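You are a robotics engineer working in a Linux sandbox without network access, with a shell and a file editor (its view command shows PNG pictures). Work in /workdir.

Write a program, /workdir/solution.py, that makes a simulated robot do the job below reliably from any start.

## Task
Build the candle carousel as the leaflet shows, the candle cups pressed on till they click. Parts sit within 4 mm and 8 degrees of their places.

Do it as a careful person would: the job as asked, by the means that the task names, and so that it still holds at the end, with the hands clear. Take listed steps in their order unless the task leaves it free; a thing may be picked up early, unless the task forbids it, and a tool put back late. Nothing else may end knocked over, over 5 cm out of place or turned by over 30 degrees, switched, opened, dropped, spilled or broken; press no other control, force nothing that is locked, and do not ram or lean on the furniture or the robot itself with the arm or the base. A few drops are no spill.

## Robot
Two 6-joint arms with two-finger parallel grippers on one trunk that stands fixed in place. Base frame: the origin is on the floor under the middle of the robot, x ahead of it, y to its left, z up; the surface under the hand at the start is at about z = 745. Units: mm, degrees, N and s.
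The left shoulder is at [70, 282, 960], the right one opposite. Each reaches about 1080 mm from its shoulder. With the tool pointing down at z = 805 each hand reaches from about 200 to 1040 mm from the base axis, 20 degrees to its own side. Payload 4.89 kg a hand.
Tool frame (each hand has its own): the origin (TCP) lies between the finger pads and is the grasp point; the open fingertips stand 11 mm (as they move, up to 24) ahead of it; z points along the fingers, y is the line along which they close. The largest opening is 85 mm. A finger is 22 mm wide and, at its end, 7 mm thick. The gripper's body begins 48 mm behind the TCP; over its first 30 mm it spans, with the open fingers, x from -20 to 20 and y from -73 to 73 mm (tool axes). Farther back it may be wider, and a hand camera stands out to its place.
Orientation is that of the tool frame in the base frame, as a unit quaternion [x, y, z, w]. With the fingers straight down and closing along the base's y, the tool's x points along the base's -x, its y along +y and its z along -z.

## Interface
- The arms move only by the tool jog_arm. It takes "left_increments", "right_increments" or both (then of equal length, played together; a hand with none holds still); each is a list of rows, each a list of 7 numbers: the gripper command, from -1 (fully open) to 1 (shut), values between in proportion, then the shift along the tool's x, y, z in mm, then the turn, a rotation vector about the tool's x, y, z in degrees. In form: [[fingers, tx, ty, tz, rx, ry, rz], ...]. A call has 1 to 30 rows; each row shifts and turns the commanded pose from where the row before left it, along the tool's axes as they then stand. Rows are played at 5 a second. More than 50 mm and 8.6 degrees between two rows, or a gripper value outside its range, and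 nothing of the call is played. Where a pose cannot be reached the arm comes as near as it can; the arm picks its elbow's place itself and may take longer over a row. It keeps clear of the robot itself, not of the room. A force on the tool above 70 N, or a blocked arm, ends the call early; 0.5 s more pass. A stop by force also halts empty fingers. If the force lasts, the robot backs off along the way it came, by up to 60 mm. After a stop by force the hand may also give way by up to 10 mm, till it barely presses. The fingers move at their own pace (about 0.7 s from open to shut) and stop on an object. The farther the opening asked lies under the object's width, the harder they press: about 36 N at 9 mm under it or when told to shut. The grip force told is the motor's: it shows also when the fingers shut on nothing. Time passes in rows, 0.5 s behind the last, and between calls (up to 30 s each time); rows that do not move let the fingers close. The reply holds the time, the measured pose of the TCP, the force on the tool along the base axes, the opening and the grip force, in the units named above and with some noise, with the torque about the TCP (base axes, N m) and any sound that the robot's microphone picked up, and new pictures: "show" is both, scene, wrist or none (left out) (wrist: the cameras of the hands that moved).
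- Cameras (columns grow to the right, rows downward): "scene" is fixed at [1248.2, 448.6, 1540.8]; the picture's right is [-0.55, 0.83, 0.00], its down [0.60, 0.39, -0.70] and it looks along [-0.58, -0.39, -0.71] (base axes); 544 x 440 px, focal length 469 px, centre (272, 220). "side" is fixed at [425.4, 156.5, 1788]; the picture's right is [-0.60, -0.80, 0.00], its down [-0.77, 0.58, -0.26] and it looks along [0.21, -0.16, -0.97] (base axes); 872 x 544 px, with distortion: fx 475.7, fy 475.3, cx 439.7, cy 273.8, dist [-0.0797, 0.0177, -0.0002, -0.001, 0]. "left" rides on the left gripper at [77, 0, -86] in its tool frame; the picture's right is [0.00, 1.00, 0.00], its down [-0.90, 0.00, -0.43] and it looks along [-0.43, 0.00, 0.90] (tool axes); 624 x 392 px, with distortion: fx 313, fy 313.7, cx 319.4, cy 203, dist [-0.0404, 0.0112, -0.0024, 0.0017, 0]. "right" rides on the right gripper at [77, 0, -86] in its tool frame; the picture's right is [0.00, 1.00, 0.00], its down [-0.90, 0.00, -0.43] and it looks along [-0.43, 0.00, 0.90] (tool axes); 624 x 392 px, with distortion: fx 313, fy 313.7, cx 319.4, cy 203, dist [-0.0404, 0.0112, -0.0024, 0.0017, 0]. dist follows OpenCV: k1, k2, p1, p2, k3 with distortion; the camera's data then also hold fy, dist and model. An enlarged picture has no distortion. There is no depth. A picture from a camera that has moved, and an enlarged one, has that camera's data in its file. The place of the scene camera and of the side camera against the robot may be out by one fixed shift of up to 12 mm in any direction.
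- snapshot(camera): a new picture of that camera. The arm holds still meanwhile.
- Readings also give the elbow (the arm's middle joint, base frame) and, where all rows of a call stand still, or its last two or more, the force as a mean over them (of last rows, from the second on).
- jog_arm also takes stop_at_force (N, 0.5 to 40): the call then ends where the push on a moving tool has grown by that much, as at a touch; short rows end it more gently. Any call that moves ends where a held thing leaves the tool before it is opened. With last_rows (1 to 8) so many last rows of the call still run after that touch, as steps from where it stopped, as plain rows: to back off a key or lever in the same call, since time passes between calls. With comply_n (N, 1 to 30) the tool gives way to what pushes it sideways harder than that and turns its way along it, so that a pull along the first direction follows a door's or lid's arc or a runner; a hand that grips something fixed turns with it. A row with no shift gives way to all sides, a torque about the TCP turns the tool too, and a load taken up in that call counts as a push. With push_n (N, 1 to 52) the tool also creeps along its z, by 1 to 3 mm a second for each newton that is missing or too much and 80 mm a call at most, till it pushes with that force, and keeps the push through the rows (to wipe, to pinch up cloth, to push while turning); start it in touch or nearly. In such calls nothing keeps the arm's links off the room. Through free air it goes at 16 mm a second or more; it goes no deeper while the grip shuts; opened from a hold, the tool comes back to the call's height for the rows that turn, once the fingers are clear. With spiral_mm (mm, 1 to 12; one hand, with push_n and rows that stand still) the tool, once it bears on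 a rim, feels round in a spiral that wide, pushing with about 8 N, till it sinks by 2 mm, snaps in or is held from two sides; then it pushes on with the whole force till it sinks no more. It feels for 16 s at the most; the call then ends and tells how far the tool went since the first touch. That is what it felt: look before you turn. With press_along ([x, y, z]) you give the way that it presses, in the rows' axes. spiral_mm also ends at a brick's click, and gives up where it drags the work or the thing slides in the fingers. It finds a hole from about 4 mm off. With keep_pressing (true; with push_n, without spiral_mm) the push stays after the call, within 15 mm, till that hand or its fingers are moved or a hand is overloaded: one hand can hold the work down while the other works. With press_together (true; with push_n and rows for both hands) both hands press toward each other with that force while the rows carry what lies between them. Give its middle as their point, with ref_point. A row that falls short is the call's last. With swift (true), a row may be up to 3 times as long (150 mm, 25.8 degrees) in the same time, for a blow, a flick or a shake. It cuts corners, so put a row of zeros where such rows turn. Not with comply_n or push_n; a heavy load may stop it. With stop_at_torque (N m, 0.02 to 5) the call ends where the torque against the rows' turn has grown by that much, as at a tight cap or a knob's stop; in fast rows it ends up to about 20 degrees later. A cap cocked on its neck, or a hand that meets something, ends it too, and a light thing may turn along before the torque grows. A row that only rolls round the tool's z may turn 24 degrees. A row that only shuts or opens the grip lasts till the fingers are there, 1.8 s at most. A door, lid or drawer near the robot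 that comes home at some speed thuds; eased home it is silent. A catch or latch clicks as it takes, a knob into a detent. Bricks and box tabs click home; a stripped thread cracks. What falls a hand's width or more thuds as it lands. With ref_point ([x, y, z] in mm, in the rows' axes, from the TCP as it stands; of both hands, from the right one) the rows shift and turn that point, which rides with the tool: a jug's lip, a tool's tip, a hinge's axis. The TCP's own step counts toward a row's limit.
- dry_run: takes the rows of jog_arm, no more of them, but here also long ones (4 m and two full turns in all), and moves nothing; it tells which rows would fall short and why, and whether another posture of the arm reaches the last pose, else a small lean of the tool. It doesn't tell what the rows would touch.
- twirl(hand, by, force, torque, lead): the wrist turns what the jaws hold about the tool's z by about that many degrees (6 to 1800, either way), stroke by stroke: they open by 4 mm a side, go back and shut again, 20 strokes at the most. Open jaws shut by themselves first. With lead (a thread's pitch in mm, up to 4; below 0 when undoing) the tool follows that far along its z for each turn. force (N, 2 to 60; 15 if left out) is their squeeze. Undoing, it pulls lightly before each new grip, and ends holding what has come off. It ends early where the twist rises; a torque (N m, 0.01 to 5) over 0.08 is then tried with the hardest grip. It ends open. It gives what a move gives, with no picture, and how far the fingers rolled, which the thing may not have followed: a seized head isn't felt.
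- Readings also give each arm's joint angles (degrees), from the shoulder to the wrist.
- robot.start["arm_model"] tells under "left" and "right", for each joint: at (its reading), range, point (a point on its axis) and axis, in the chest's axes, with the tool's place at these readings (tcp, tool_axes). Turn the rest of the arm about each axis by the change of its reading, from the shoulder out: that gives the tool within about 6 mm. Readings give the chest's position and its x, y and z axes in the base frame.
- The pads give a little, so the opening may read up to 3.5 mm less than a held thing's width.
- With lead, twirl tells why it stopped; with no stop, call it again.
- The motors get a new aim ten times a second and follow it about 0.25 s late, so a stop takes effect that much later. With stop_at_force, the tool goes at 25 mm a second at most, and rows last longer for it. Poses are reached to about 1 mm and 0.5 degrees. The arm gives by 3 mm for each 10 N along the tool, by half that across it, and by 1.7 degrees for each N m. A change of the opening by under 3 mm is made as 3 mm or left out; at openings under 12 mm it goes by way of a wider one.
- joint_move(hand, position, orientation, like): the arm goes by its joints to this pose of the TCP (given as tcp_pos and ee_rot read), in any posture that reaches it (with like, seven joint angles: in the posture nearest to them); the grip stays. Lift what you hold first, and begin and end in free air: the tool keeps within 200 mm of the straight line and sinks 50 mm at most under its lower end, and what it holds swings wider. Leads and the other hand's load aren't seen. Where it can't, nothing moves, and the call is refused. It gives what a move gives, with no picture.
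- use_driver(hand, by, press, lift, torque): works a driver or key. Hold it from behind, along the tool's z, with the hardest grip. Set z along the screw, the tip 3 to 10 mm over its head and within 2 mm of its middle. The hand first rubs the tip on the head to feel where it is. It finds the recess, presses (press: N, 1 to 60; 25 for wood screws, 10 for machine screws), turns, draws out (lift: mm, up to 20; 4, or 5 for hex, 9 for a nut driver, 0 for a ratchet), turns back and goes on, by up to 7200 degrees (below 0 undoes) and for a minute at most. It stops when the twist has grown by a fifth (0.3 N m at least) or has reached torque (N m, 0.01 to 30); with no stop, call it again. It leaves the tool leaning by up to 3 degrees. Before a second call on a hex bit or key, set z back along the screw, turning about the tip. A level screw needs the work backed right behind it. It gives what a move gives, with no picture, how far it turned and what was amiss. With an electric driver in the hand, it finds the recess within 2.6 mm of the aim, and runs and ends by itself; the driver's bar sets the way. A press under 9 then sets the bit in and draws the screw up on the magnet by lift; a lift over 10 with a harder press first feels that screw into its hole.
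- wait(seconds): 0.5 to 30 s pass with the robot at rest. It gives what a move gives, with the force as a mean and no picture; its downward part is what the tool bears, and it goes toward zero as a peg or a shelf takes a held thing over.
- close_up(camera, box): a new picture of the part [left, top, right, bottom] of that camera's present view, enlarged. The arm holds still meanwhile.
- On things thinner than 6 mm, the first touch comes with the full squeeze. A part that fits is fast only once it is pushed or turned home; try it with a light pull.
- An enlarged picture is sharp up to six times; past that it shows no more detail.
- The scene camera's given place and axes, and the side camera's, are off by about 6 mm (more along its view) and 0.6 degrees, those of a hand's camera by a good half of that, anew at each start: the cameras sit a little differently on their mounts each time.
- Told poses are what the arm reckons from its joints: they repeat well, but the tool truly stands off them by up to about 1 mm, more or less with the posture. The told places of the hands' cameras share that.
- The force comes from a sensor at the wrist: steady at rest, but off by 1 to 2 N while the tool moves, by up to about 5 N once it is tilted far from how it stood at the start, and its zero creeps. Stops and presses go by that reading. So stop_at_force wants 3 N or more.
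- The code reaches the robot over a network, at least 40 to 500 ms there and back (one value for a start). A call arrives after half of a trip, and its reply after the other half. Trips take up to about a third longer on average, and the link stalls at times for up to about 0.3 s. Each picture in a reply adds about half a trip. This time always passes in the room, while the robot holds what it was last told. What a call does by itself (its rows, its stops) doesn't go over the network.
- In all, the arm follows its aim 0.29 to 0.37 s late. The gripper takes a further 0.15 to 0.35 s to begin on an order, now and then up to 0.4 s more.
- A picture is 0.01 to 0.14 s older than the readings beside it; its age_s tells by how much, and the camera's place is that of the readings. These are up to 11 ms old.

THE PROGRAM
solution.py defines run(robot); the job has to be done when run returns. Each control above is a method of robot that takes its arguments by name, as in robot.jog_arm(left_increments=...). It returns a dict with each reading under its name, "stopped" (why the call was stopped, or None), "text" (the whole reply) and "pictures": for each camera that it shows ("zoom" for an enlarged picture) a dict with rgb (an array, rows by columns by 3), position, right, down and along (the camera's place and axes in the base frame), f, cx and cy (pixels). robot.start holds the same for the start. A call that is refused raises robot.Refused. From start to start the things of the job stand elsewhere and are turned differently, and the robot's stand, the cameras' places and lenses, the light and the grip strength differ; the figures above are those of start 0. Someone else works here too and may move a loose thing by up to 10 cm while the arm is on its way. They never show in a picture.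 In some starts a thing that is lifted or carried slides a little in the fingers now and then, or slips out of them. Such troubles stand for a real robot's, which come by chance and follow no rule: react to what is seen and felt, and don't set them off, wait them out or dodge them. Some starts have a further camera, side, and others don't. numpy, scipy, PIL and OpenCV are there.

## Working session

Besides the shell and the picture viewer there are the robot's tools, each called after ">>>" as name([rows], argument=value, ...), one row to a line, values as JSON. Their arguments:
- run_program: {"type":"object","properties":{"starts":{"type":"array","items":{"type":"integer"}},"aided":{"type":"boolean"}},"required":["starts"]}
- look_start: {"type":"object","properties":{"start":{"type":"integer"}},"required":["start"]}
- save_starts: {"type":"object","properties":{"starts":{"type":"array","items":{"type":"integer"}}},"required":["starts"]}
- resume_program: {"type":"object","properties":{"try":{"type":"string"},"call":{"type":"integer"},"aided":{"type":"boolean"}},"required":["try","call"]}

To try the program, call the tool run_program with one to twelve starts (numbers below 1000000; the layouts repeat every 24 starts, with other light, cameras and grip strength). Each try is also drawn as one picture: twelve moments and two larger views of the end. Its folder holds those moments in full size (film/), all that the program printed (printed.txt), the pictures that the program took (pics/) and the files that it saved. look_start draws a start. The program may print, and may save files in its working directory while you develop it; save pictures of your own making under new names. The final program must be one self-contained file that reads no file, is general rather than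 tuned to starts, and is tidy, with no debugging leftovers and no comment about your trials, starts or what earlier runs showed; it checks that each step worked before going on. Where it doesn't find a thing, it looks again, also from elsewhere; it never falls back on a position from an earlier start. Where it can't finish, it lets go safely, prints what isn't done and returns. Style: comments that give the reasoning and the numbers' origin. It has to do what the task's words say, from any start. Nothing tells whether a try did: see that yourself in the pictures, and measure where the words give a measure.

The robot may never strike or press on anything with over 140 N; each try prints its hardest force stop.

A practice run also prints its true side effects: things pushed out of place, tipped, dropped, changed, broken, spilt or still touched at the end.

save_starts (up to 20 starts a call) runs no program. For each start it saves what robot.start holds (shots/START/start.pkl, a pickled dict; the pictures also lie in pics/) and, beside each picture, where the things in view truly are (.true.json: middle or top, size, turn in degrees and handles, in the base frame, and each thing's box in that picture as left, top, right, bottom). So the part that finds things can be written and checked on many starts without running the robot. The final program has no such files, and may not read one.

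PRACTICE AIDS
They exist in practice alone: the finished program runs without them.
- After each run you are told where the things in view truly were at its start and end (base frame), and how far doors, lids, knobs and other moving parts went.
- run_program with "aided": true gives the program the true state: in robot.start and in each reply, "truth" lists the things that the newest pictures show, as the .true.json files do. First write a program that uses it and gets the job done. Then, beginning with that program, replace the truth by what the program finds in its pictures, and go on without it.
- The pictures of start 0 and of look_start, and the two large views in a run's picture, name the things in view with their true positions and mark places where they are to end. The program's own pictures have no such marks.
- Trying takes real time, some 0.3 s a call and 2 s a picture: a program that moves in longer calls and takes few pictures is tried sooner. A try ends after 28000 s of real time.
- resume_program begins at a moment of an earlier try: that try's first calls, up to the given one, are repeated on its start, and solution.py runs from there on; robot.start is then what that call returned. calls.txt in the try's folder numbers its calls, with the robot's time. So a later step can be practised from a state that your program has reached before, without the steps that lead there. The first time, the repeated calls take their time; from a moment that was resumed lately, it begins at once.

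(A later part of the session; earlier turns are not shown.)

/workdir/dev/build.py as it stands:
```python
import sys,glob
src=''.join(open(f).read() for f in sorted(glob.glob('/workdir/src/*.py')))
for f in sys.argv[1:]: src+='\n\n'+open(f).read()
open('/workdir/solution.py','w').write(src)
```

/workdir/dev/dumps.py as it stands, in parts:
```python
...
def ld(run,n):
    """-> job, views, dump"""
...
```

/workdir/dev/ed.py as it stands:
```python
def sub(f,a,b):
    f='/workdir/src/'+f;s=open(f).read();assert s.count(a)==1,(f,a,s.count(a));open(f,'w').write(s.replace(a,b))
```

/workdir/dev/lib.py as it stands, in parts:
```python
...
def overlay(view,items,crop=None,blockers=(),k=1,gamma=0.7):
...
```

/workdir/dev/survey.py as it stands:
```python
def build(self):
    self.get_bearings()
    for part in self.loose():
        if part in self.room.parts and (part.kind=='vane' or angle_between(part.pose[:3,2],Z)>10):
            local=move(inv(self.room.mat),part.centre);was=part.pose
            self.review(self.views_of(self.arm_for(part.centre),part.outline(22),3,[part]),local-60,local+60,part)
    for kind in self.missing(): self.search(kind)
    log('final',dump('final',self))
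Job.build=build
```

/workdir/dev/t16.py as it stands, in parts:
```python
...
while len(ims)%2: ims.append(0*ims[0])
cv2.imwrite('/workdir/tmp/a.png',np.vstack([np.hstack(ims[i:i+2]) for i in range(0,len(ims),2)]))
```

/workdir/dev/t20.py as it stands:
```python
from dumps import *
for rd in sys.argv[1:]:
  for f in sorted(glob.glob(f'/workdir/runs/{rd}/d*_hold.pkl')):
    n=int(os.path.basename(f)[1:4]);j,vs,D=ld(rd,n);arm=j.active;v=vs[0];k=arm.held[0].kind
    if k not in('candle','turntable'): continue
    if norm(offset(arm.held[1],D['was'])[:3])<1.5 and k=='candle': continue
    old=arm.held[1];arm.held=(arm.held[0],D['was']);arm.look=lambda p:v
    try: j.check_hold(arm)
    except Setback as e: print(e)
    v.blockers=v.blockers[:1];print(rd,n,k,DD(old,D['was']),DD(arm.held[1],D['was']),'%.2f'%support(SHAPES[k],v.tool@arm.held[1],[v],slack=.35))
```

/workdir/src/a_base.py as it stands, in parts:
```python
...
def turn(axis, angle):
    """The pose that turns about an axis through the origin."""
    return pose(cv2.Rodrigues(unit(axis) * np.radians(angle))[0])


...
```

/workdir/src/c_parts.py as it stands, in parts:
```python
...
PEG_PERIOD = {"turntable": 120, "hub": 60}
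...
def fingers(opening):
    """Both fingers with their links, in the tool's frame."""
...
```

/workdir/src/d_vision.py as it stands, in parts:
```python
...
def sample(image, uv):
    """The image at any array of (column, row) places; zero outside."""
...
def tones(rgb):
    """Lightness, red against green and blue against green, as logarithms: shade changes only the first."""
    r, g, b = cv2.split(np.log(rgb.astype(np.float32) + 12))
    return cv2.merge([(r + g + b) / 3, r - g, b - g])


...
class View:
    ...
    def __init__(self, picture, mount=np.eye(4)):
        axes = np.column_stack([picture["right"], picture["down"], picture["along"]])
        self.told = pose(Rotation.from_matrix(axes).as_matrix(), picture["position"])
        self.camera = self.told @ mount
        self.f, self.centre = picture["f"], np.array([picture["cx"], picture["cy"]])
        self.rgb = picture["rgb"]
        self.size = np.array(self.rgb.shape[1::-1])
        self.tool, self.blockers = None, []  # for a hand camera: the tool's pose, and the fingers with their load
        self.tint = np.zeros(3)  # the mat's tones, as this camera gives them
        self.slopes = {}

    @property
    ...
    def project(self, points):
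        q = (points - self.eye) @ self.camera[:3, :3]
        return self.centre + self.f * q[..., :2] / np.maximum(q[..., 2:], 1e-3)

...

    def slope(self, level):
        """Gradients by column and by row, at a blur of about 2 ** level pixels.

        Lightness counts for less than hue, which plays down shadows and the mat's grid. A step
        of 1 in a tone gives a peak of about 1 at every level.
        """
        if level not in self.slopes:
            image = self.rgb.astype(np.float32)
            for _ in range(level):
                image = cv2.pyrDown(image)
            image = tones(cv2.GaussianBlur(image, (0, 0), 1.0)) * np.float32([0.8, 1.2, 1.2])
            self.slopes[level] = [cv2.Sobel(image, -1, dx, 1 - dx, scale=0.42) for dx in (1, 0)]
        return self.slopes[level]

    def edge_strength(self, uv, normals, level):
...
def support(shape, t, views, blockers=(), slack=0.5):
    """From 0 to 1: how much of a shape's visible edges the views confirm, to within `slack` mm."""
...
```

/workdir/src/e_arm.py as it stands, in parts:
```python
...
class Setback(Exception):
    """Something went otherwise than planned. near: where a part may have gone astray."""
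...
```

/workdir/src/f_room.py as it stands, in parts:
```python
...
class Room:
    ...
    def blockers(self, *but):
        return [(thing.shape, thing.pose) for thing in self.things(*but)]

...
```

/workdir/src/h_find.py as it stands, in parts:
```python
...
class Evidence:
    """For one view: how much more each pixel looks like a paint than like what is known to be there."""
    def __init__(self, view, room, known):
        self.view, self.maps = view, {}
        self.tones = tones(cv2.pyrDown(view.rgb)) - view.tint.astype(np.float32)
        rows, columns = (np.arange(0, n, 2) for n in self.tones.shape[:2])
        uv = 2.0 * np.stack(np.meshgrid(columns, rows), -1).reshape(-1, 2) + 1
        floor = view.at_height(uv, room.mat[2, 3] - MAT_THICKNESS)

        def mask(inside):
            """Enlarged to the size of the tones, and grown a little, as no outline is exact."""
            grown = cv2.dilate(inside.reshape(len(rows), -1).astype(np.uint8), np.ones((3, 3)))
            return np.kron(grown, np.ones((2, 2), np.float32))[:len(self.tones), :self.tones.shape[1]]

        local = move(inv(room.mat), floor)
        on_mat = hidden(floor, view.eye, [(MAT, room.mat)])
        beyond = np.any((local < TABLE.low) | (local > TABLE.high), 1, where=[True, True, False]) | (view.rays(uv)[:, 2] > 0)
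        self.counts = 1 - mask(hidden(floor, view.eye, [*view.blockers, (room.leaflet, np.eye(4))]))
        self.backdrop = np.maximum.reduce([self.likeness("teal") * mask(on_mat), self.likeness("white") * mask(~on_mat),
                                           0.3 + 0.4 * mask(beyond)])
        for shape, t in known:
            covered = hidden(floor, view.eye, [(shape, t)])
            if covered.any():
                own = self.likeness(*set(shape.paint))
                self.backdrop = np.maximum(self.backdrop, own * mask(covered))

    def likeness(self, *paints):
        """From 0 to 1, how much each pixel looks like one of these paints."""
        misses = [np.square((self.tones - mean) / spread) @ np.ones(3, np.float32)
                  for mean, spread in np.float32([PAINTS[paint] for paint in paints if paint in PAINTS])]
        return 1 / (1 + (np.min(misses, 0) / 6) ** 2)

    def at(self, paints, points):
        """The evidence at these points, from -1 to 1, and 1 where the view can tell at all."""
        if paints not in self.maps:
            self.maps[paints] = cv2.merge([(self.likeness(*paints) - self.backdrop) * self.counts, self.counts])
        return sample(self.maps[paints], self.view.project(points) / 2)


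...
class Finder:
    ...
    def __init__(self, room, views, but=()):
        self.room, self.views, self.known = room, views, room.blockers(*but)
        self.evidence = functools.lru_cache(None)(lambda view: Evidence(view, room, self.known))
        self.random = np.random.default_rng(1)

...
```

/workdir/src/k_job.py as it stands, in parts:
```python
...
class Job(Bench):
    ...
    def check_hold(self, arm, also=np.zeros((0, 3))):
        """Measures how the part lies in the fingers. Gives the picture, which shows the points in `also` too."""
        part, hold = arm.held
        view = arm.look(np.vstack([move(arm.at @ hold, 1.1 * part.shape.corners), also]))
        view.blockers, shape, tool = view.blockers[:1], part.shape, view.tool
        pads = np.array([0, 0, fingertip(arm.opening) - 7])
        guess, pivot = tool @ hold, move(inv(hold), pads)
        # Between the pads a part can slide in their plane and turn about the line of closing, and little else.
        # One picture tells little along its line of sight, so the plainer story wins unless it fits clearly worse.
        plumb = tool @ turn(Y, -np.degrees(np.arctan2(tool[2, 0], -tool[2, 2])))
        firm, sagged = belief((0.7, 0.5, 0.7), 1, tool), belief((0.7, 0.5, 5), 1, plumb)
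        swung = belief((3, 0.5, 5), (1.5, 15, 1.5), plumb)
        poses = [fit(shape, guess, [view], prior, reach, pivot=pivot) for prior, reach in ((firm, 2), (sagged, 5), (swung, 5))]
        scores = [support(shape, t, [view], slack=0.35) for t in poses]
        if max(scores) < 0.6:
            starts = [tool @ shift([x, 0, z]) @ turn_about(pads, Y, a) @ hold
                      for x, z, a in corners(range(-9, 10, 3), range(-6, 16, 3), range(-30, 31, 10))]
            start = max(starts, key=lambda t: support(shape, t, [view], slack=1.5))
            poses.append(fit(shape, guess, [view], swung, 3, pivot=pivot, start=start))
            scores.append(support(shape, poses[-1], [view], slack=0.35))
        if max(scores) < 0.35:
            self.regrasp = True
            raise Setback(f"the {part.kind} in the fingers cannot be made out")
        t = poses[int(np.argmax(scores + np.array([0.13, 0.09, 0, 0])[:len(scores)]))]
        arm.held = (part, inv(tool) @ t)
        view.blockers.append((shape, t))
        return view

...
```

```bash
cd /workdir; ls -d runs/017*; for d in runs/017*; do echo $d $(ls $d | wc -l) $(tail -1 $d/log.txt 2>/dev/null| cut -c1-100); done; free -m; df -h /workdir | tail -1; du -sh runs; ps aux --sort=-rss | head -5 | cut -c1-200
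```

```text
runs/017_start0
runs/017_start10
runs/017_start11
runs/017_start12
runs/017_start13
runs/017_start14
runs/017_start2
runs/017_start4
runs/017_start5
runs/017_start6
runs/017_start7
runs/017_start9
runs/017_start0 6 158 232 review d001 24 gone [] new ['vane[ 881 -301 760]t28', 'vane[904 160 760]t30', 'vane[ 8
runs/017_start10 6 158 205 review d001 24 gone [] new ['vane[ 915 -360 760]t27', 'vane[ 934 -273 762]t2', 'vane[
runs/017_start11 6 103 4 calibrated right True [ 1.1 -1.3 0.7][ 0.1 -0.1 -0.5] bias [ 1.1 -1.4 0.5] base [810.
runs/017_start12 6 94 4 calibrated right True [ 2.3 -2. 1.9][-0.3 0.3 0.1] bias [ 0.2 0.7 -0.2] base [810.
runs/017_start13 6 157 204 review d001 24 gone [] new ['vane[ 850 -246 760]t28', 'vane[887 121 760]t28', 'cup[795
runs/017_start14 6 160 201 review d001 24 gone [] new ['vane[865 295 760]t26', 'vane[812 145 762]t49', 'cup[802 27
runs/017_start2 6 168 207 review d001 24 gone [] new ['vane[ 924 -284 756]t28', 'vane[ 840 -226 762]t4', 'vane[
runs/017_start4 6 178 241 review d001 24 gone [] new ['vane[849 91 761]t28', 'vane[ 971 -411 751]t28', 'cup[790
runs/017_start5 6 167 206 review d001 24 gone [] new ['vane[888 329 760]t27', 'vane[888 184 760]t28', 'vane[ 841
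runs/017_start6 16 184 26 END real 266
runs/017_start7 6 98 4 calibrated right True [-2.5 1.7 -2.3][-0. -0.2 0.2] bias [0.6 2.6 0.4] base [810.7
runs/017_start9 6 156 205 review d001 24 gone [] new ['vane[870 368 760]t27', 'vane[ 686 -359 760]t25', 'vane[77
               total        used        free      shared  buff/cache   available
Mem:            3984         343        3678          13         172        3641
Swap:              0           0           0
/dev/vda        252G  3.2G   79G   4% /
1.5G	runs
USER       PID %CPU %MEM    VSZ   RSS TTY      STAT START   TIME COMMAND
root         1  0.4  0.3  65652 13600 ?        S<Ll 04:59   1:00 /process_api --firecracker-init --addr 0.0.0.0:2024 --max-ws-buffer-size 32768 --block-local-connections --log-vsock-port 5002 --contro
agent    15516  0.0  0.1   7112  4208 ?        R    08:34   0:00 ps aux --sort=-rss
agent    15518  0.0  0.0   7696  3324 ?        S    08:34   0:00 cut -c1-200
```

```bash
cd /workdir/dev && export OMP_NUM_THREADS=1 OPENBLAS_NUM_THREADS=1; python3 - <<'E'
from ed import sub
sub('d_vision.py','''        self.slopes = {}
''','')
sub('d_vision.py','''    def slope(self, level):''','''    @functools.lru_cache(16)
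    def slope(self, level):''')
sub('d_vision.py','''        if level not in self.slopes:
            image = self.rgb.astype(np.float32)
            for _ in range(level):
                image = cv2.pyrDown(image)
            image = tones(cv2.GaussianBlur(image, (0, 0), 1.0)) * np.float32([0.8, 1.2, 1.2])
            self.slopes[level] = [cv2.Sobel(image, -1, dx, 1 - dx, scale=0.42) for dx in (1, 0)]
        return self.slopes[level]
''','''        image = self.rgb.astype(np.float32)
        for _ in range(level):
            image = cv2.pyrDown(image)
        image = tones(cv2.GaussianBlur(image, (0, 0), 1.0)) * np.float32([0.8, 1.2, 1.2])
        return [cv2.Sobel(image, -1, dx, 1 - dx, scale=0.42) for dx in (1, 0)]
''')
sub('h_find.py','self.view, self.maps = view, {}','self.view = view')
sub('h_find.py','''    def at(self, paints, points):
        """The evidence at these points, from -1 to 1, and 1 where the view can tell at all."""
        if paints not in self.maps:
            self.maps[paints] = cv2.merge([(self.likeness(*paints) - self.backdrop) * self.counts, self.counts])
        return sample(self.maps[paints], self.view.project(points) / 2)
''','''    @functools.lru_cache(24)
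    def chart(self, paints):
        return cv2.merge([(self.likeness(*paints) - self.backdrop) * self.counts, self.counts])

    def at(self, paints, points):
        """The evidence at these points, from -1 to 1, and 1 where the view can tell at all."""
        return sample(self.chart(paints), self.view.project(points) / 2)
''')
sub('h_find.py','''        self.room, self.views, self.known = room, views, room.blockers(*but)
        self.evidence = functools.lru_cache(None)(lambda view: Evidence(view, room, self.known))
''','''        known = room.blockers(*but)
        self.room, self.views, self.known = room, views, known
        self.evidence = functools.lru_cache(None)(lambda view: Evidence(view, room, known))
''')
E
sed -i '/^for k in KIT/,$d' t21.py; python3 t21.py 016_start1
```

```text
libs peak 77 now 77 cpu 0.2
import peak 85 now 86 cpu 0.4
loaded peak 110 now 110 cpu 0.5
review peak 293 now 294 cpu 20.2
{}
del peak 293 now 294 cpu 20.2
gc peak 293 now 294 cpu 20.2
```

```bash
cd /workdir/dev && export OMP_NUM_THREADS=1 OPENBLAS_NUM_THREADS=1; python3 - <<'E'
from ed import sub
sub('k_job.py','''        view.blockers, shape, tool = view.blockers[:1], part.shape, view.tool
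''','''        shape, tool = part.shape, view.tool
        view.blockers = [(fingers(round(arm.opening) - 2), tool)]  # Edges that graze a pad show poorly.
''')
E
python3 t20.py 016_start22 016_start19 016_start3; cat > t22.py <<'E'
from dumps import *
ims=[]
for a in sys.argv[1:]:
    rd,n=a.split(':');n=int(n)
    j,vs,D=ld(rd,n);v=vs[0];arm=j.active;v.blockers=v.blockers[:1]
    im=overlay(v,[(arm.held[0].shape,v.tool@arm.held[1])],gamma=1);cv2.putText(im,a,(5,20),0,.7,(0,0,255),2);ims.append(cv2.resize(im,(780,490)))
while len(ims)%2: ims.append(0*ims[0])
cv2.imwrite('/workdir/tmp/a.png',np.vstack([np.hstack(ims[i:i+2]) for i in range(0,len(ims),2)]))
E
python3 t22.py 016_start22:24 016_start22:26 016_start19:24 016_start19:26
```

```text
016_start22 24 turntable [ 0.4  0.2  0.4  0.1 -0.1 -0. ] [ 0.4  0.1  0.4  0.  -0.2 -0.1] 0.41
016_start22 26 turntable [ 0.   0.1 -0.1  0.1 -0.2 -0.2] [ 0.   0.1 -0.  -0.  -0.2 -0. ] 0.44
016_start22 44 candle [-1.9 -0.2  4.2 -0.5  6.5  0.1] [-0.3 -0.2 -0.2 -0.3  0.   0.1] 0.63
016_start22 60 candle [-2.  -0.   4.9 -0.4  5.4  0.1] [-0.4 -0.   0.4 -0.2 -0.4  0. ] 0.63
016_start22 74 candle [-1.8 -0.   4.5 -0.4  5.2  0.1] [-0.5 -0.   0.5 -0.2 -0.7  0. ] 0.62
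016_start19 24 turntable [-0.1  0.4  0.1 -2.9 -0.   4.1] [-0.1  0.4  0.1 -0.   0.  -0.3] 0.32
016_start19 26 turntable [ 0.1  0.2 -0.2 -0.3  0.3  0.5] [ 0.1  0.2 -0.2 -0.3  0.2  0.5] 0.73
016_start19 46 candle [-1.6 -0.1  4.1  0.3  5.3 -0.1] [-0.3 -0.1  0.3  0.3 -0.2 -0.1] 0.71
016_start19 60 candle [-1.4  0.1  4.2  0.   5.6  0. ] [-0.3  0.1  0.5 -0.2 -0.4  0.1] 0.68
016_start19 72 candle [-0.4  0.4  3.9  0.6  4.5  0. ] [ 0.7  0.2  0.7  0.7 -0.  -0.1] 0.71
016_start19 79 candle [-2.  -0.1  3.7  0.2  1.5  0.1] [ 0.  -0.1  0.1  0.1  0.1  0. ] 0.70
016_start3 27 turntable [ 0.9 -0.1  0.1  2.3  0.1  3.4] [ 0.8 -0.1  0.2  1.7  0.   2.7] 0.69
016_start3 29 turntable [ 0.1  0.1 -0.1  0.1  0.1  0.3] [ 0.1  0.1 -0.1  0.1  0.1  0.3] 0.78
016_start3 49 candle [-0.8  0.   1.8 -0.2  1.7  0. ] [-0.4 -0.1  0.3 -0.1 -0.4  0. ] 0.65
```

View /workdir/tmp/a.png

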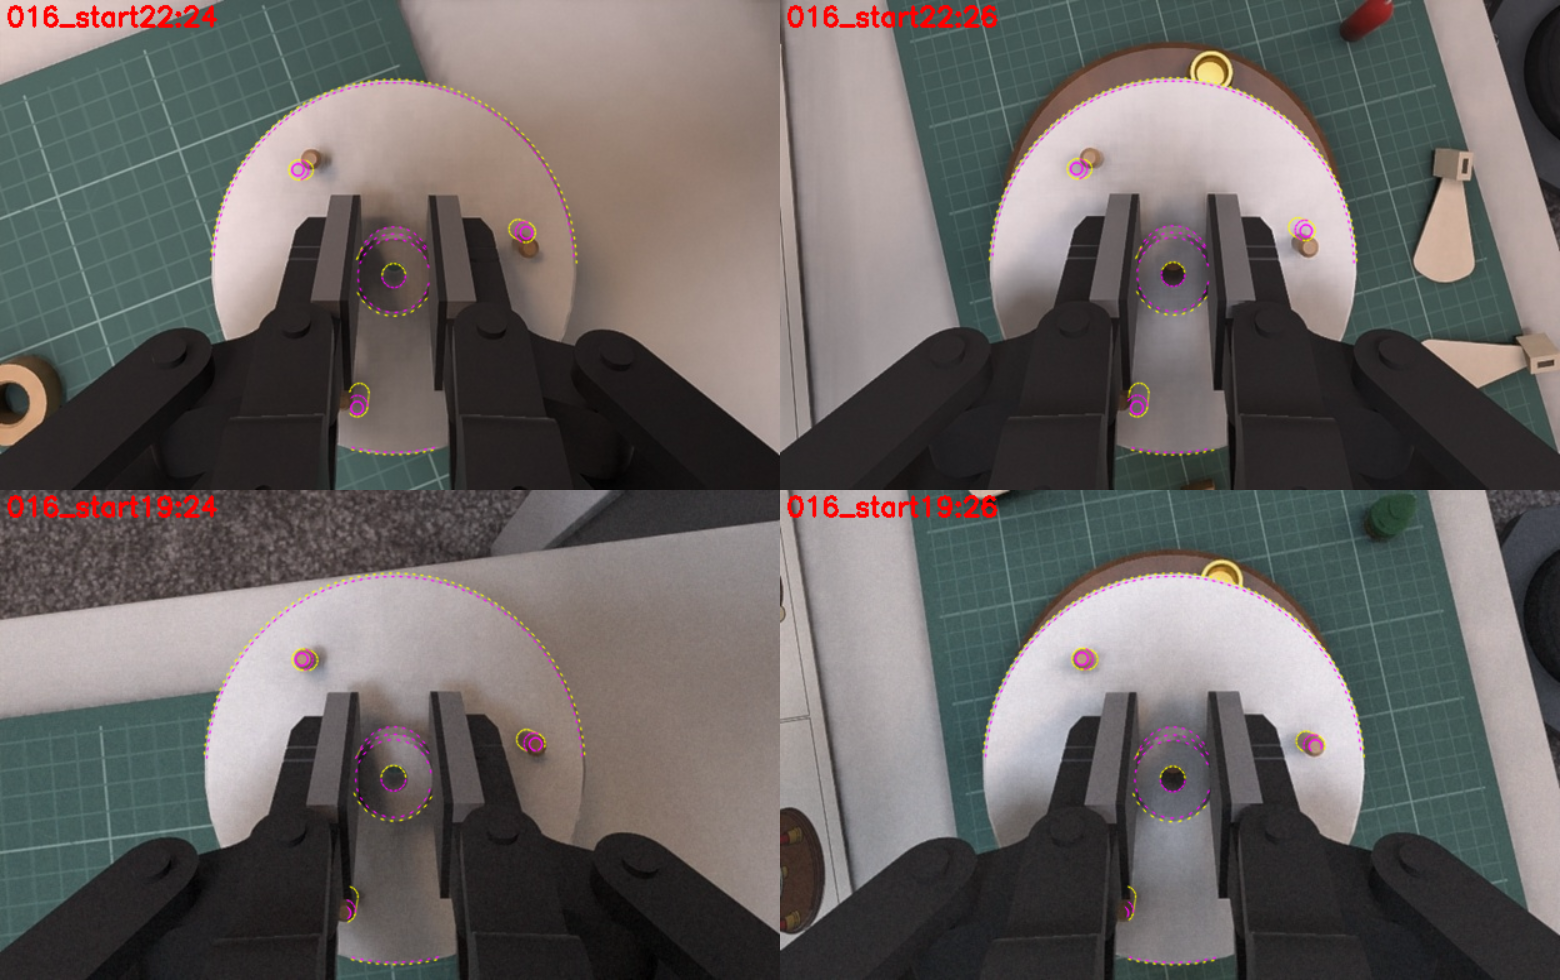

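```bash
cd /workdir/dev && export OMP_NUM_THREADS=1 OPENBLAS_NUM_THREADS=1; python3 - <<'E'
from ed import sub
sub('k_job.py','''        # Between the pads a part''','''        if part.kind in PEG_PERIOD:  # A disc rolls a little as the pads close on its boss.
            guess = max((guess @ turn(Z, a) for a in sorted(range(-20, 21, 2), key=abs)), key=lambda t: support(shape, t, [view]))
        # Between the pads a part''')
sub('k_job.py','''        if max(scores) < 0.35:
            self.regrasp = True
            raise Setback(f"the {part.kind} in the fingers cannot be made out")
        t = poses[int(np.argmax(scores + np.array([0.13, 0.09, 0, 0])[:len(scores)]))]
''','''        t = poses[int(np.argmax(np.maximum(scores, 0.3) + [0.13, 0.09, 0, 0][:len(scores)]))]
''')
E
python3 t20.py 016_start22 016_start19 016_start3 | grep turnt; cd ..; rm -rf runs/017_start{0,2,4,5,7,9,10,11,12,13,14} runs/015*/pics runs/016*/pics; python3 dev/build.py dev/trace.py dev/survey.py
```

```text
016_start22 24 turntable [ 0.4  0.2  0.4  0.1 -0.1 -0. ] [ 0.3  0.2  0.4 -3.3 -0.1  5.9] 0.69
016_start22 26 turntable [ 0.   0.1 -0.1  0.1 -0.2 -0.2] [ 0.   0.  -0.  -3.3 -0.1  5.7] 0.73
016_start19 24 turntable [-0.1  0.4  0.1 -2.9 -0.   4.1] [-0.2  0.5  0.1 -2.9 -0.   4.8] 0.61
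016_start19 26 turntable [ 0.1  0.2 -0.2 -0.3  0.3  0.5] [ 0.1  0.2 -0.2 -0.3  0.2  0.5] 0.73
016_start3 27 turntable [ 0.9 -0.1  0.1  2.3  0.1  3.4] [ 0.9 -0.1  0.2  2.1  0.1  3.2] 0.76
016_start3 29 turntable [ 0.1  0.1 -0.1  0.1  0.1  0.3] [ 0.1  0.1 -0.1  0.1  0.1  0.3] 0.78
```

>>> run_program(starts=[0,2,4,5,7,8,9,10,11,12])

```text
start 0: the program ran to its end; ended at 259 s after 140 calls; force stops 0; side effects: none; picture: runs/018_start0/film.png
truly, at the start (base frame, mm): chime candle middle [674.0, 168.0, 782.0], turned 9.0 degrees; chime candle middle [900.0, 334.0, 782.0], turned -55.0 degrees; chime candle middle [683.0, 40.0, 782.0], turned -28.0 degrees; spindle middle [766.0, -144.0, 824.0], turned -90.0 degrees; turntable middle [714.0, 368.0, 766.0], turned 1.0 degrees; fir tree middle [811.0, -132.0, 778.0], turned 150.0 degrees; fir tree middle [885.0, -389.0, 778.0], turned 55.0 degrees; fir tree middle [796.0, -387.0, 778.0], turned -24.0 degrees; fan hub middle [648.0, -320.0, 770.0], turned 89.0 degrees; fan vane middle [904.0, 160.0, 760.0], turned 88.0 degrees; fan vane middle [818.0, 203.0, 765.0], turned -25.0 degrees; fan vane middle [826.0, 338.0, 760.0], turned 159.0 degrees; fan vane middle [864.0, -231.0, 771.0], turned -2.0 degrees; fan vane middle [880.0, -301.0, 760.0], turned -59.0 degrees; fan vane middle [961.0, -178.0, 751.0], turned -89.0 degrees; finial middle [886.0, -166.0, 770.0], turned -107.0 degrees
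truly, at the end (base frame, mm): chime candle middle [674.0, 168.0, 782.0], turned 9.0 degrees; chime candle middle [900.0, 334.0, 782.0], turned -54.0 degrees; chime candle middle [683.0, 40.0, 782.0], turned -28.0 degrees; spindle middle [766.0, -144.0, 824.0], turned -90.0 degrees; turntable middle [714.0, 368.0, 766.0], turned 1.0 degrees; fir tree middle [811.0, -132.0, 778.0], turned 150.0 degrees; fir tree middle [885.0, -389.0, 778.0], turned 55.0 degrees; fir tree middle [796.0, -387.0, 778.0], turned -24.0 degrees; fan hub middle [648.0, -320.0, 770.0], turned 89.0 degrees; fan vane middle [904.0, 160.0, 760.0], turned 88.0 degrees; fan vane middle [818.0, 203.0, 765.0], turned -25.0 degrees; fan vane middle [826.0, 338.0, 760.0], turned 159.0 degrees; fan vane middle [864.0, -231.0, 771.0], turned -2.0 degrees; fan vane middle [880.0, -301.0, 760.0], turned -59.0 degrees; fan vane middle [961.0, -178.0, 751.0], turned -89.0 degrees; finial middle [886.0, -166.0, 770.0], turned -107.0 degrees
The carousel is built.

start 2: the program ran to its end; ended at 314 s after 185 calls; force stops 0; side effects: none; picture: runs/018_start2/film.png
truly, at the start (base frame, mm): chime candle middle [739.0, 158.0, 782.0], turned 59.0 degrees; chime candle middle [937.0, 69.0, 782.0], turned 32.0 degrees; chime candle middle [642.0, 265.0, 782.0], turned -22.0 degrees; spindle middle [766.0, -194.0, 824.0], turned -90.0 degrees; turntable middle [715.0, 280.0, 766.0], turned -90.0 degrees; fir tree middle [668.0, -35.0, 778.0], turned -166.0 degrees; fir tree middle [709.0, -355.0, 778.0], turned 166.0 degrees; fir tree middle [832.0, -411.0, 778.0], turned -56.0 degrees; fan hub middle [730.0, -441.0, 770.0], turned 9.0 degrees; fan vane middle [864.0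, 90.0, 771.0], turned 0.0 degrees; fan vane middle [864.0, 160.0, 771.0], turned 0.0 degrees; fan vane middle [955.0, 201.0, 757.0], turned 36.0 degrees; fan vane middle [839.0, -225.0, 762.0], turned -5.0 degrees; fan vane middle [922.0, -283.0, 755.0], turned -177.0 degrees; fan vane middle [909.0, -415.0, 760.0], turned -40.0 degrees; finial middle [784.0, -295.0, 770.0], turned -5.0 degrees
truly, at the end (base frame, mm): chime candle middle [739.0, 158.0, 782.0], turned 59.0 degrees; chime candle middle [937.0, 69.0, 782.0], turned 32.0 degrees; chime candle middle [642.0, 265.0, 782.0], turned -22.0 degrees; spindle middle [766.0, -194.0, 824.0], turned -90.0 degrees; turntable middle [715.0, 280.0, 766.0], turned -90.0 degrees; fir tree middle [668.0, -35.0, 778.0], turned -166.0 degrees; fir tree middle [709.0, -355.0, 778.0], turned 166.0 degrees; fir tree middle [832.0, -411.0, 778.0], turned -56.0 degrees; fan hub middle [730.0, -441.0, 770.0], turned 9.0 degrees; fan vane middle [864.0, 90.0, 771.0], turned 0.0 degrees; fan vane middle [864.0, 160.0, 771.0], turned 0.0 degrees; fan vane middle [955.0, 201.0, 757.0], turned 36.0 degrees; fan vane middle [839.0, -225.0, 762.0], turned -5.0 degrees; fan vane middle [922.0, -283.0, 755.0], turned -177.0 degrees; fan vane middle [909.0, -415.0, 760.0], turned -40.0 degrees; finial middle [784.0, -295.0, 770.0], turned -5.0 degrees
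The carousel is built.

start 4: the program ran to its end; ended at 280 s after 137 calls; force stops 0; side effects: none; picture: runs/018_start4/film.png
truly, at the start (base frame, mm): chime candle middle [644.0, -70.0, 782.0], turned 61.0 degrees; chime candle middle [645.0, -180.0, 782.0], turned -88.0 degrees; chime candle middle [838.0, 196.0, 782.0], turned 28.0 degrees; spindle middle [766.0, -244.0, 824.0], turned -90.0 degrees; turntable middle [681.0, 260.0, 766.0], turned 140.0 degrees; fir tree middle [681.0, -156.0, 778.0], turned -5.0 degrees; fir tree middle [657.0, -299.0, 778.0], turned -143.0 degrees; fir tree middle [874.0, -487.0, 778.0], turned 68.0 degrees; fan hub middle [768.0, -336.0, 770.0], turned -173.0 degrees; fan vane middle [847.0, 91.0, 760.0], turned -132.0 degrees; fan vane middle [897.0, 272.0, 760.0], turned 18.0 degrees; fan vane middle [805.0, 264.0, 760.0], turned 121.0 degrees; fan vane middle [889.0, -304.0, 760.0], turned 64.0 degrees; fan vane middle [970.0, -411.0, 751.0], turned -69.0 degrees; fan vane middle [801.0, -531.0, 757.0], turned -111.0 degrees; finial middle [720.0, -522.0, 770.0], turned 32.0 degrees
truly, at the end (base frame, mm): chime candle middle [644.0, -70.0, 782.0], turned 61.0 degrees; chime candle middle [645.0, -180.0, 782.0], turned -88.0 degrees; chime candle middle [838.0, 196.0, 782.0], turned 28.0 degrees; spindle middle [766.0, -244.0, 824.0], turned -90.0 degrees; turntable middle [681.0, 260.0, 766.0], turned 140.0 degrees; fir tree middle [681.0, -156.0, 778.0], turned -5.0 degrees; fir tree middle [657.0, -299.0, 778.0], turned -143.0 degrees; fir tree middle [874.0, -487.0, 778.0], turned 68.0 degrees; fan hub middle [768.0, -336.0, 770.0], turned -173.0 degrees; fan vane middle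 [847.0, 91.0, 760.0], turned -132.0 degrees; fan vane middle [897.0, 272.0, 760.0], turned 18.0 degrees; fan vane middle [805.0, 264.0, 760.0], turned 121.0 degrees; fan vane middle [889.0, -304.0, 760.0], turned 64.0 degrees; fan vane middle [970.0, -411.0, 751.0], turned -69.0 degrees; fan vane middle [801.0, -531.0, 757.0], turned -111.0 degrees; finial middle [720.0, -522.0, 770.0], turned 32.0 degrees
The carousel is built.

start 5: the program ran to its end; ended at 274 s after 145 calls; force stops 0; side effects: none; picture: runs/018_start5/film.png
truly, at the start (base frame, mm): chime candle middle [939.0, 137.0, 782.0], turned 38.0 degrees; chime candle middle [973.0, 304.0, 752.0], turned -90.0 degrees; chime candle middle [931.0, 17.0, 782.0], turned 91.0 degrees; spindle middle [766.0, -144.0, 824.0], turned -90.0 degrees; turntable middle [759.0, 374.0, 766.0], turned 146.0 degrees; fir tree middle [664.0, -144.0, 778.0], turned -135.0 degrees; fir tree middle [655.0, -244.0, 778.0], turned 42.0 degrees; fir tree middle [788.0, -295.0, 778.0], turned -3.0 degrees; fan hub middle [706.0, -370.0, 770.0], turned 100.0 degrees; fan vane middle [888.0, 184.0, 760.0], turned 5.0 degrees; fan vane middle [896.0, 228.0, 760.0], turned -178.0 degrees; fan vane middle [888.0, 329.0, 760.0], turned -56.0 degrees; fan vane middle [864.0, -160.0, 771.0], turned 0.0 degrees; fan vane middle [917.0, -271.0, 760.0], turned 169.0 degrees; fan vane middle [841.0, -400.0, 760.0], turned -28.0 degrees; finial middle [914.0, -325.0, 770.0], turned 5.0 degrees
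truly, at the end (base frame, mm): chime candle middle [939.0, 137.0, 782.0], turned 38.0 degrees; chime candle middle [973.0, 304.0, 752.0], turned -90.0 degrees; chime candle middle [931.0, 17.0, 782.0], turned 91.0 degrees; spindle middle [766.0, -144.0, 824.0], turned -90.0 degrees; turntable middle [759.0, 374.0, 766.0], turned 146.0 degrees; fir tree middle [664.0, -144.0, 778.0], turned -135.0 degrees; fir tree middle [655.0, -244.0, 778.0], turned 42.0 degrees; fir tree middle [788.0, -295.0, 778.0], turned -3.0 degrees; fan hub middle [706.0, -370.0, 770.0], turned 100.0 degrees; fan vane middle [888.0, 184.0, 760.0], turned 5.0 degrees; fan vane middle [896.0, 228.0, 760.0], turned -178.0 degrees; fan vane middle [888.0, 329.0, 760.0], turned -56.0 degrees; fan vane middle [864.0, -160.0, 771.0], turned 0.0 degrees; fan vane middle [917.0, -272.0, 760.0], turned 169.0 degrees; fan vane middle [841.0, -400.0, 760.0], turned -28.0 degrees; finial middle [914.0, -325.0, 770.0], turned 5.0 degrees
The carousel is built.

start 7: the program ran to its end; ended at 254 s after 137 calls; force stops 0; side effects: none; picture: runs/018_start7/film.png
truly, at the start (base frame, mm): chime candle middle [608.0, 193.0, 752.0], turned 90.0 degrees; chime candle middle [903.0, 357.0, 782.0], turned -109.0 degrees; chime candle middle [791.0, 392.0, 782.0], turned 24.0 degrees; spindle middle [766.0, -144.0, 824.0], turned -90.0 degrees; turntable middle [697.0, 389.0, 766.0], turned 140.0 degrees; fir tree middle [688.0, 73.0, 778.0], turned -14.0 degrees; fir tree middle [729.0, -241.0, 778.0], turned 17.0 degrees; fir tree middle [796.0, -277.0, 778.0], turned -8.0 degrees; fan hub middle [794.0, -409.0, 770.0], turned 152.0 degrees; fan vane middle [798.0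, 199.0, 760.0], turned 85.0 degrees; fan vane middle [892.0, 210.0, 760.0], turned 152.0 degrees; fan vane middle [880.0, 292.0, 760.0], turned -36.0 degrees; fan vane middle [919.0, -173.0, 759.0], turned -5.0 degrees; fan vane middle [660.0, -362.0, 760.0], turned 117.0 degrees; fan vane middle [826.0, -197.0, 760.0], turned 158.0 degrees; finial middle [668.0, -297.0, 770.0], turned 85.0 degrees
truly, at the end (base frame, mm): chime candle middle [608.0, 193.0, 752.0], turned 90.0 degrees; chime candle middle [903.0, 357.0, 782.0], turned -109.0 degrees; chime candle middle [791.0, 392.0, 782.0], turned 24.0 degrees; spindle middle [766.0, -144.0, 824.0], turned -90.0 degrees; turntable middle [697.0, 389.0, 766.0], turned 140.0 degrees; fir tree middle [688.0, 73.0, 778.0], turned -14.0 degrees; fir tree middle [729.0, -241.0, 778.0], turned 17.0 degrees; fir tree middle [796.0, -277.0, 778.0], turned -8.0 degrees; fan hub middle [794.0, -409.0, 770.0], turned 152.0 degrees; fan vane middle [798.0, 199.0, 760.0], turned 85.0 degrees; fan vane middle [892.0, 210.0, 760.0], turned 152.0 degrees; fan vane middle [880.0, 292.0, 760.0], turned -36.0 degrees; fan vane middle [919.0, -173.0, 759.0], turned -5.0 degrees; fan vane middle [660.0, -362.0, 760.0], turned 117.0 degrees; fan vane middle [826.0, -197.0, 760.0], turned 158.0 degrees; finial middle [668.0, -297.0, 770.0], turned 85.0 degrees
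The carousel is built.

start 8: the program ran to its end; ended at 255 s after 139 calls; force stops 0; side effects: none; picture: runs/018_start8/film.png
truly, at the start (base frame, mm): chime candle middle [830.0, 124.0, 782.0], turned -70.0 degrees; chime candle middle [862.0, 156.0, 782.0], turned -90.0 degrees; chime candle middle [667.0, -91.0, 782.0], turned -43.0 degrees; spindle middle [766.0, -144.0, 824.0], turned -90.0 degrees; turntable middle [668.0, 213.0, 766.0], turned -142.0 degrees; fir tree middle [681.0, 53.0, 778.0], turned -3.0 degrees; fir tree middle [683.0, -222.0, 778.0], turned 86.0 degrees; fir tree middle [758.0, -256.0, 778.0], turned -27.0 degrees; fan hub middle [688.0, -390.0, 770.0], turned -121.0 degrees; fan vane middle [732.0, 361.0, 760.0], turned 65.0 degrees; fan vane middle [797.0, 243.0, 760.0], turned -5.0 degrees; fan vane middle [829.0, 348.0, 760.0], turned -46.0 degrees; fan vane middle [864.0, -160.0, 771.0], turned 0.0 degrees; fan vane middle [632.0, -230.0, 757.0], turned -103.0 degrees; fan vane middle [856.0, -349.0, 760.0], turned 17.0 degrees; finial middle [809.0, -407.0, 770.0], turned 135.0 degrees
truly, at the end (base frame, mm): chime candle middle [830.0, 124.0, 782.0], turned -70.0 degrees; chime candle middle [862.0, 156.0, 782.0], turned -90.0 degrees; chime candle middle [667.0, -91.0, 782.0], turned -43.0 degrees; spindle middle [766.0, -144.0, 824.0], turned -90.0 degrees; turntable middle [668.0, 213.0, 766.0], turned -142.0 degrees; fir tree middle [681.0, 53.0, 778.0], turned -3.0 degrees; fir tree middle [683.0, -222.0, 778.0], turned 86.0 degrees; fir tree middle [758.0, -256.0, 778.0], turned -27.0 degrees; fan hub middle [688.0, -390.0, 770.0], turned -121.0 degrees; fan vane middle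 [732.0, 361.0, 760.0], turned 65.0 degrees; fan vane middle [797.0, 243.0, 760.0], turned -5.0 degrees; fan vane middle [829.0, 348.0, 760.0], turned -46.0 degrees; fan vane middle [864.0, -160.0, 771.0], turned 0.0 degrees; fan vane middle [632.0, -230.0, 757.0], turned -103.0 degrees; fan vane middle [856.0, -349.0, 760.0], turned 17.0 degrees; finial middle [809.0, -407.0, 770.0], turned 135.0 degrees
The carousel is built.

start 9: the program ran to its end; ended at 246 s after 137 calls; force stops 0; side effects: none; picture: runs/018_start9/film.png
truly, at the start (base frame, mm): chime candle middle [880.0, 211.0, 782.0], turned 179.0 degrees; chime candle middle [951.0, 216.0, 773.0], turned -55.0 degrees; chime candle middle [858.0, 252.0, 782.0], turned -38.0 degrees; spindle middle [766.0, -144.0, 824.0], turned -90.0 degrees; turntable middle [749.0, 349.0, 766.0], turned 40.0 degrees; fir tree middle [800.0, 111.0, 778.0], turned 3.0 degrees; fir tree middle [657.0, -228.0, 778.0], turned 26.0 degrees; fir tree middle [684.0, -474.0, 755.0], turned 27.0 degrees; fan hub middle [804.0, -423.0, 770.0], turned -16.0 degrees; fan vane middle [663.0, 17.0, 760.0], turned 110.0 degrees; fan vane middle [771.0, 175.0, 765.0], turned -150.0 degrees; fan vane middle [870.0, 368.0, 760.0], turned -58.0 degrees; fan vane middle [871.0, -162.0, 765.0], turned 160.0 degrees; fan vane middle [687.0, -358.0, 760.0], turned -122.0 degrees; fan vane middle [833.0, -322.0, 761.0], turned 173.0 degrees; finial middle [754.0, -329.0, 770.0], turned 77.0 degrees
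truly, at the end (base frame, mm): chime candle middle [880.0, 211.0, 782.0], turned 179.0 degrees; chime candle middle [951.0, 216.0, 773.0], turned -55.0 degrees; chime candle middle [858.0, 252.0, 782.0], turned -38.0 degrees; spindle middle [766.0, -144.0, 824.0], turned -90.0 degrees; turntable middle [749.0, 349.0, 766.0], turned 40.0 degrees; fir tree middle [800.0, 111.0, 778.0], turned 3.0 degrees; fir tree middle [657.0, -228.0, 778.0], turned 26.0 degrees; fir tree middle [684.0, -474.0, 755.0], turned 27.0 degrees; fan hub middle [804.0, -423.0, 770.0], turned -16.0 degrees; fan vane middle [663.0, 17.0, 760.0], turned 110.0 degrees; fan vane middle [771.0, 175.0, 765.0], turned -150.0 degrees; fan vane middle [870.0, 368.0, 760.0], turned -58.0 degrees; fan vane middle [871.0, -162.0, 765.0], turned 160.0 degrees; fan vane middle [687.0, -358.0, 760.0], turned -122.0 degrees; fan vane middle [833.0, -322.0, 760.0], turned 173.0 degrees; finial middle [754.0, -329.0, 770.0], turned 77.0 degrees
The carousel is built.

start 10: the program ran to its end; ended at 266 s after 139 calls; force stops 0; side effects: none; picture: runs/018_start10/film.png
truly, at the start (base frame, mm): chime candle middle [701.0, 241.0, 782.0], turned 15.0 degrees; chime candle middle [631.0, 256.0, 773.0], turned -17.0 degrees; chime candle middle [607.0, 323.0, 752.0], turned -90.0 degrees; spindle middle [766.0, -144.0, 824.0], turned -90.0 degrees; turntable middle [761.0, 314.0, 766.0], turned 5.0 degrees; fir tree middle [674.0, -38.0, 778.0], turned 20.0 degrees; fir tree middle [849.0, -344.0, 778.0], turned 35.0 degrees; fir tree middle [649.0, -222.0, 778.0], turned -36.0 degrees; fan hub middle [689.0, -371.0, 770.0], turned 5.0 degrees; fan vane middle [805.0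, 193.0, 760.0], turned 89.0 degrees; fan vane middle [625.0, 162.0, 751.0], turned 95.0 degrees; fan vane middle [887.0, 215.0, 760.0], turned -139.0 degrees; fan vane middle [864.0, -160.0, 771.0], turned 0.0 degrees; fan vane middle [915.0, -360.0, 760.0], turned -174.0 degrees; fan vane middle [935.0, -273.0, 761.0], turned 97.0 degrees; finial middle [807.0, -347.0, 770.0], turned 131.0 degrees
truly, at the end (base frame, mm): chime candle middle [701.0, 241.0, 782.0], turned 15.0 degrees; chime candle middle [631.0, 256.0, 773.0], turned -17.0 degrees; chime candle middle [607.0, 323.0, 752.0], turned -90.0 degrees; spindle middle [766.0, -144.0, 824.0], turned -90.0 degrees; turntable middle [761.0, 314.0, 766.0], turned 5.0 degrees; fir tree middle [674.0, -38.0, 778.0], turned 20.0 degrees; fir tree middle [849.0, -344.0, 778.0], turned 35.0 degrees; fir tree middle [649.0, -222.0, 778.0], turned -36.0 degrees; fan hub middle [689.0, -371.0, 770.0], turned 5.0 degrees; fan vane middle [805.0, 193.0, 760.0], turned 89.0 degrees; fan vane middle [625.0, 162.0, 751.0], turned 95.0 degrees; fan vane middle [887.0, 215.0, 760.0], turned -139.0 degrees; fan vane middle [864.0, -160.0, 771.0], turned 0.0 degrees; fan vane middle [915.0, -360.0, 760.0], turned -174.0 degrees; fan vane middle [935.0, -273.0, 761.0], turned 96.0 degrees; finial middle [807.0, -347.0, 770.0], turned 131.0 degrees
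The carousel is built.

start 11: the program ran to its end; ended at 280 s after 137 calls; force stops 0; side effects: none; picture: runs/018_start11/film.png
truly, at the start (base frame, mm): chime candle middle [812.0, 196.0, 782.0], turned 78.0 degrees; chime candle middle [675.0, 2.0, 782.0], turned -116.0 degrees; chime candle middle [954.0, 232.0, 773.0], turned -15.0 degrees; spindle middle [766.0, -144.0, 824.0], turned -90.0 degrees; turntable middle [888.0, 336.0, 766.0], turned -89.0 degrees; fir tree middle [675.0, -43.0, 778.0], turned 75.0 degrees; fir tree middle [677.0, -267.0, 778.0], turned -135.0 degrees; fir tree middle [817.0, -393.0, 778.0], turned 10.0 degrees; fan hub middle [687.0, -400.0, 770.0], turned -39.0 degrees; fan vane middle [700.0, 410.0, 760.0], turned 6.0 degrees; fan vane middle [892.0, 235.0, 760.0], turned 44.0 degrees; fan vane middle [661.0, 154.0, 759.0], turned 165.0 degrees; fan vane middle [848.0, -168.0, 764.0], turned 15.0 degrees; fan vane middle [921.0, -236.0, 759.0], turned -19.0 degrees; fan vane middle [881.0, -349.0, 760.0], turned -112.0 degrees; finial middle [674.0, -172.0, 770.0], turned -11.0 degrees
truly, at the end (base frame, mm): chime candle middle [812.0, 196.0, 782.0], turned 78.0 degrees; chime candle middle [675.0, 2.0, 782.0], turned -116.0 degrees; chime candle middle [954.0, 232.0, 773.0], turned -15.0 degrees; spindle middle [766.0, -144.0, 824.0], turned -90.0 degrees; turntable middle [888.0, 336.0, 766.0], turned -89.0 degrees; fir tree middle [675.0, -43.0, 778.0], turned 75.0 degrees; fir tree middle [677.0, -267.0, 778.0], turned -135.0 degrees; fir tree middle [817.0, -393.0, 778.0], turned 10.0 degrees; fan hub middle [687.0, -400.0, 770.0], turned -39.0 degrees; fan vane middle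 [700.0, 410.0, 760.0], turned 6.0 degrees; fan vane middle [892.0, 235.0, 760.0], turned 44.0 degrees; fan vane middle [661.0, 154.0, 759.0], turned 165.0 degrees; fan vane middle [848.0, -168.0, 764.0], turned 15.0 degrees; fan vane middle [921.0, -236.0, 759.0], turned -19.0 degrees; fan vane middle [881.0, -349.0, 760.0], turned -112.0 degrees; finial middle [674.0, -172.0, 770.0], turned -11.0 degrees
The carousel is built.

start 12: the program ran to its end; ended at 242 s after 136 calls; force stops 0; side effects: none; picture: runs/018_start12/film.png
truly, at the start (base frame, mm): chime candle middle [948.0, 159.0, 773.0], turned -67.0 degrees; chime candle middle [908.0, 187.0, 782.0], turned -95.0 degrees; chime candle middle [645.0, 47.0, 782.0], turned -30.0 degrees; spindle middle [766.0, -144.0, 824.0], turned -90.0 degrees; turntable middle [654.0, 367.0, 766.0], turned -145.0 degrees; fir tree middle [658.0, -36.0, 778.0], turned -120.0 degrees; fir tree middle [642.0, -236.0, 778.0], turned 21.0 degrees; fir tree middle [646.0, -370.0, 778.0], turned 99.0 degrees; fan hub middle [743.0, -436.0, 769.0], turned -160.0 degrees; fan vane middle [790.0, 378.0, 760.0], turned -24.0 degrees; fan vane middle [886.0, 342.0, 760.0], turned 27.0 degrees; fan vane middle [646.0, 220.0, 757.0], turned 153.0 degrees; fan vane middle [878.0, -201.0, 760.0], turned -91.0 degrees; fan vane middle [914.0, -320.0, 760.0], turned 173.0 degrees; fan vane middle [781.0, -283.0, 760.0], turned -123.0 degrees; finial middle [847.0, -336.0, 770.0], turned -47.0 degrees
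truly, at the end (base frame, mm): chime candle middle [948.0, 159.0, 773.0], turned -67.0 degrees; chime candle middle [908.0, 187.0, 782.0], turned -95.0 degrees; chime candle middle [645.0, 47.0, 782.0], turned -30.0 degrees; spindle middle [766.0, -144.0, 824.0], turned -90.0 degrees; turntable middle [654.0, 367.0, 766.0], turned -145.0 degrees; fir tree middle [658.0, -36.0, 778.0], turned -120.0 degrees; fir tree middle [642.0, -236.0, 778.0], turned 21.0 degrees; fir tree middle [646.0, -370.0, 778.0], turned 99.0 degrees; fan hub middle [743.0, -436.0, 769.0], turned -160.0 degrees; fan vane middle [790.0, 378.0, 760.0], turned -24.0 degrees; fan vane middle [886.0, 342.0, 760.0], turned 27.0 degrees; fan vane middle [646.0, 220.0, 757.0], turned 153.0 degrees; fan vane middle [878.0, -201.0, 760.0], turned -91.0 degrees; fan vane middle [914.0, -320.0, 760.0], turned 173.0 degrees; fan vane middle [781.0, -283.0, 760.0], turned -123.0 degrees; finial middle [847.0, -336.0, 770.0], turned -47.0 degrees
The carousel is built.
```

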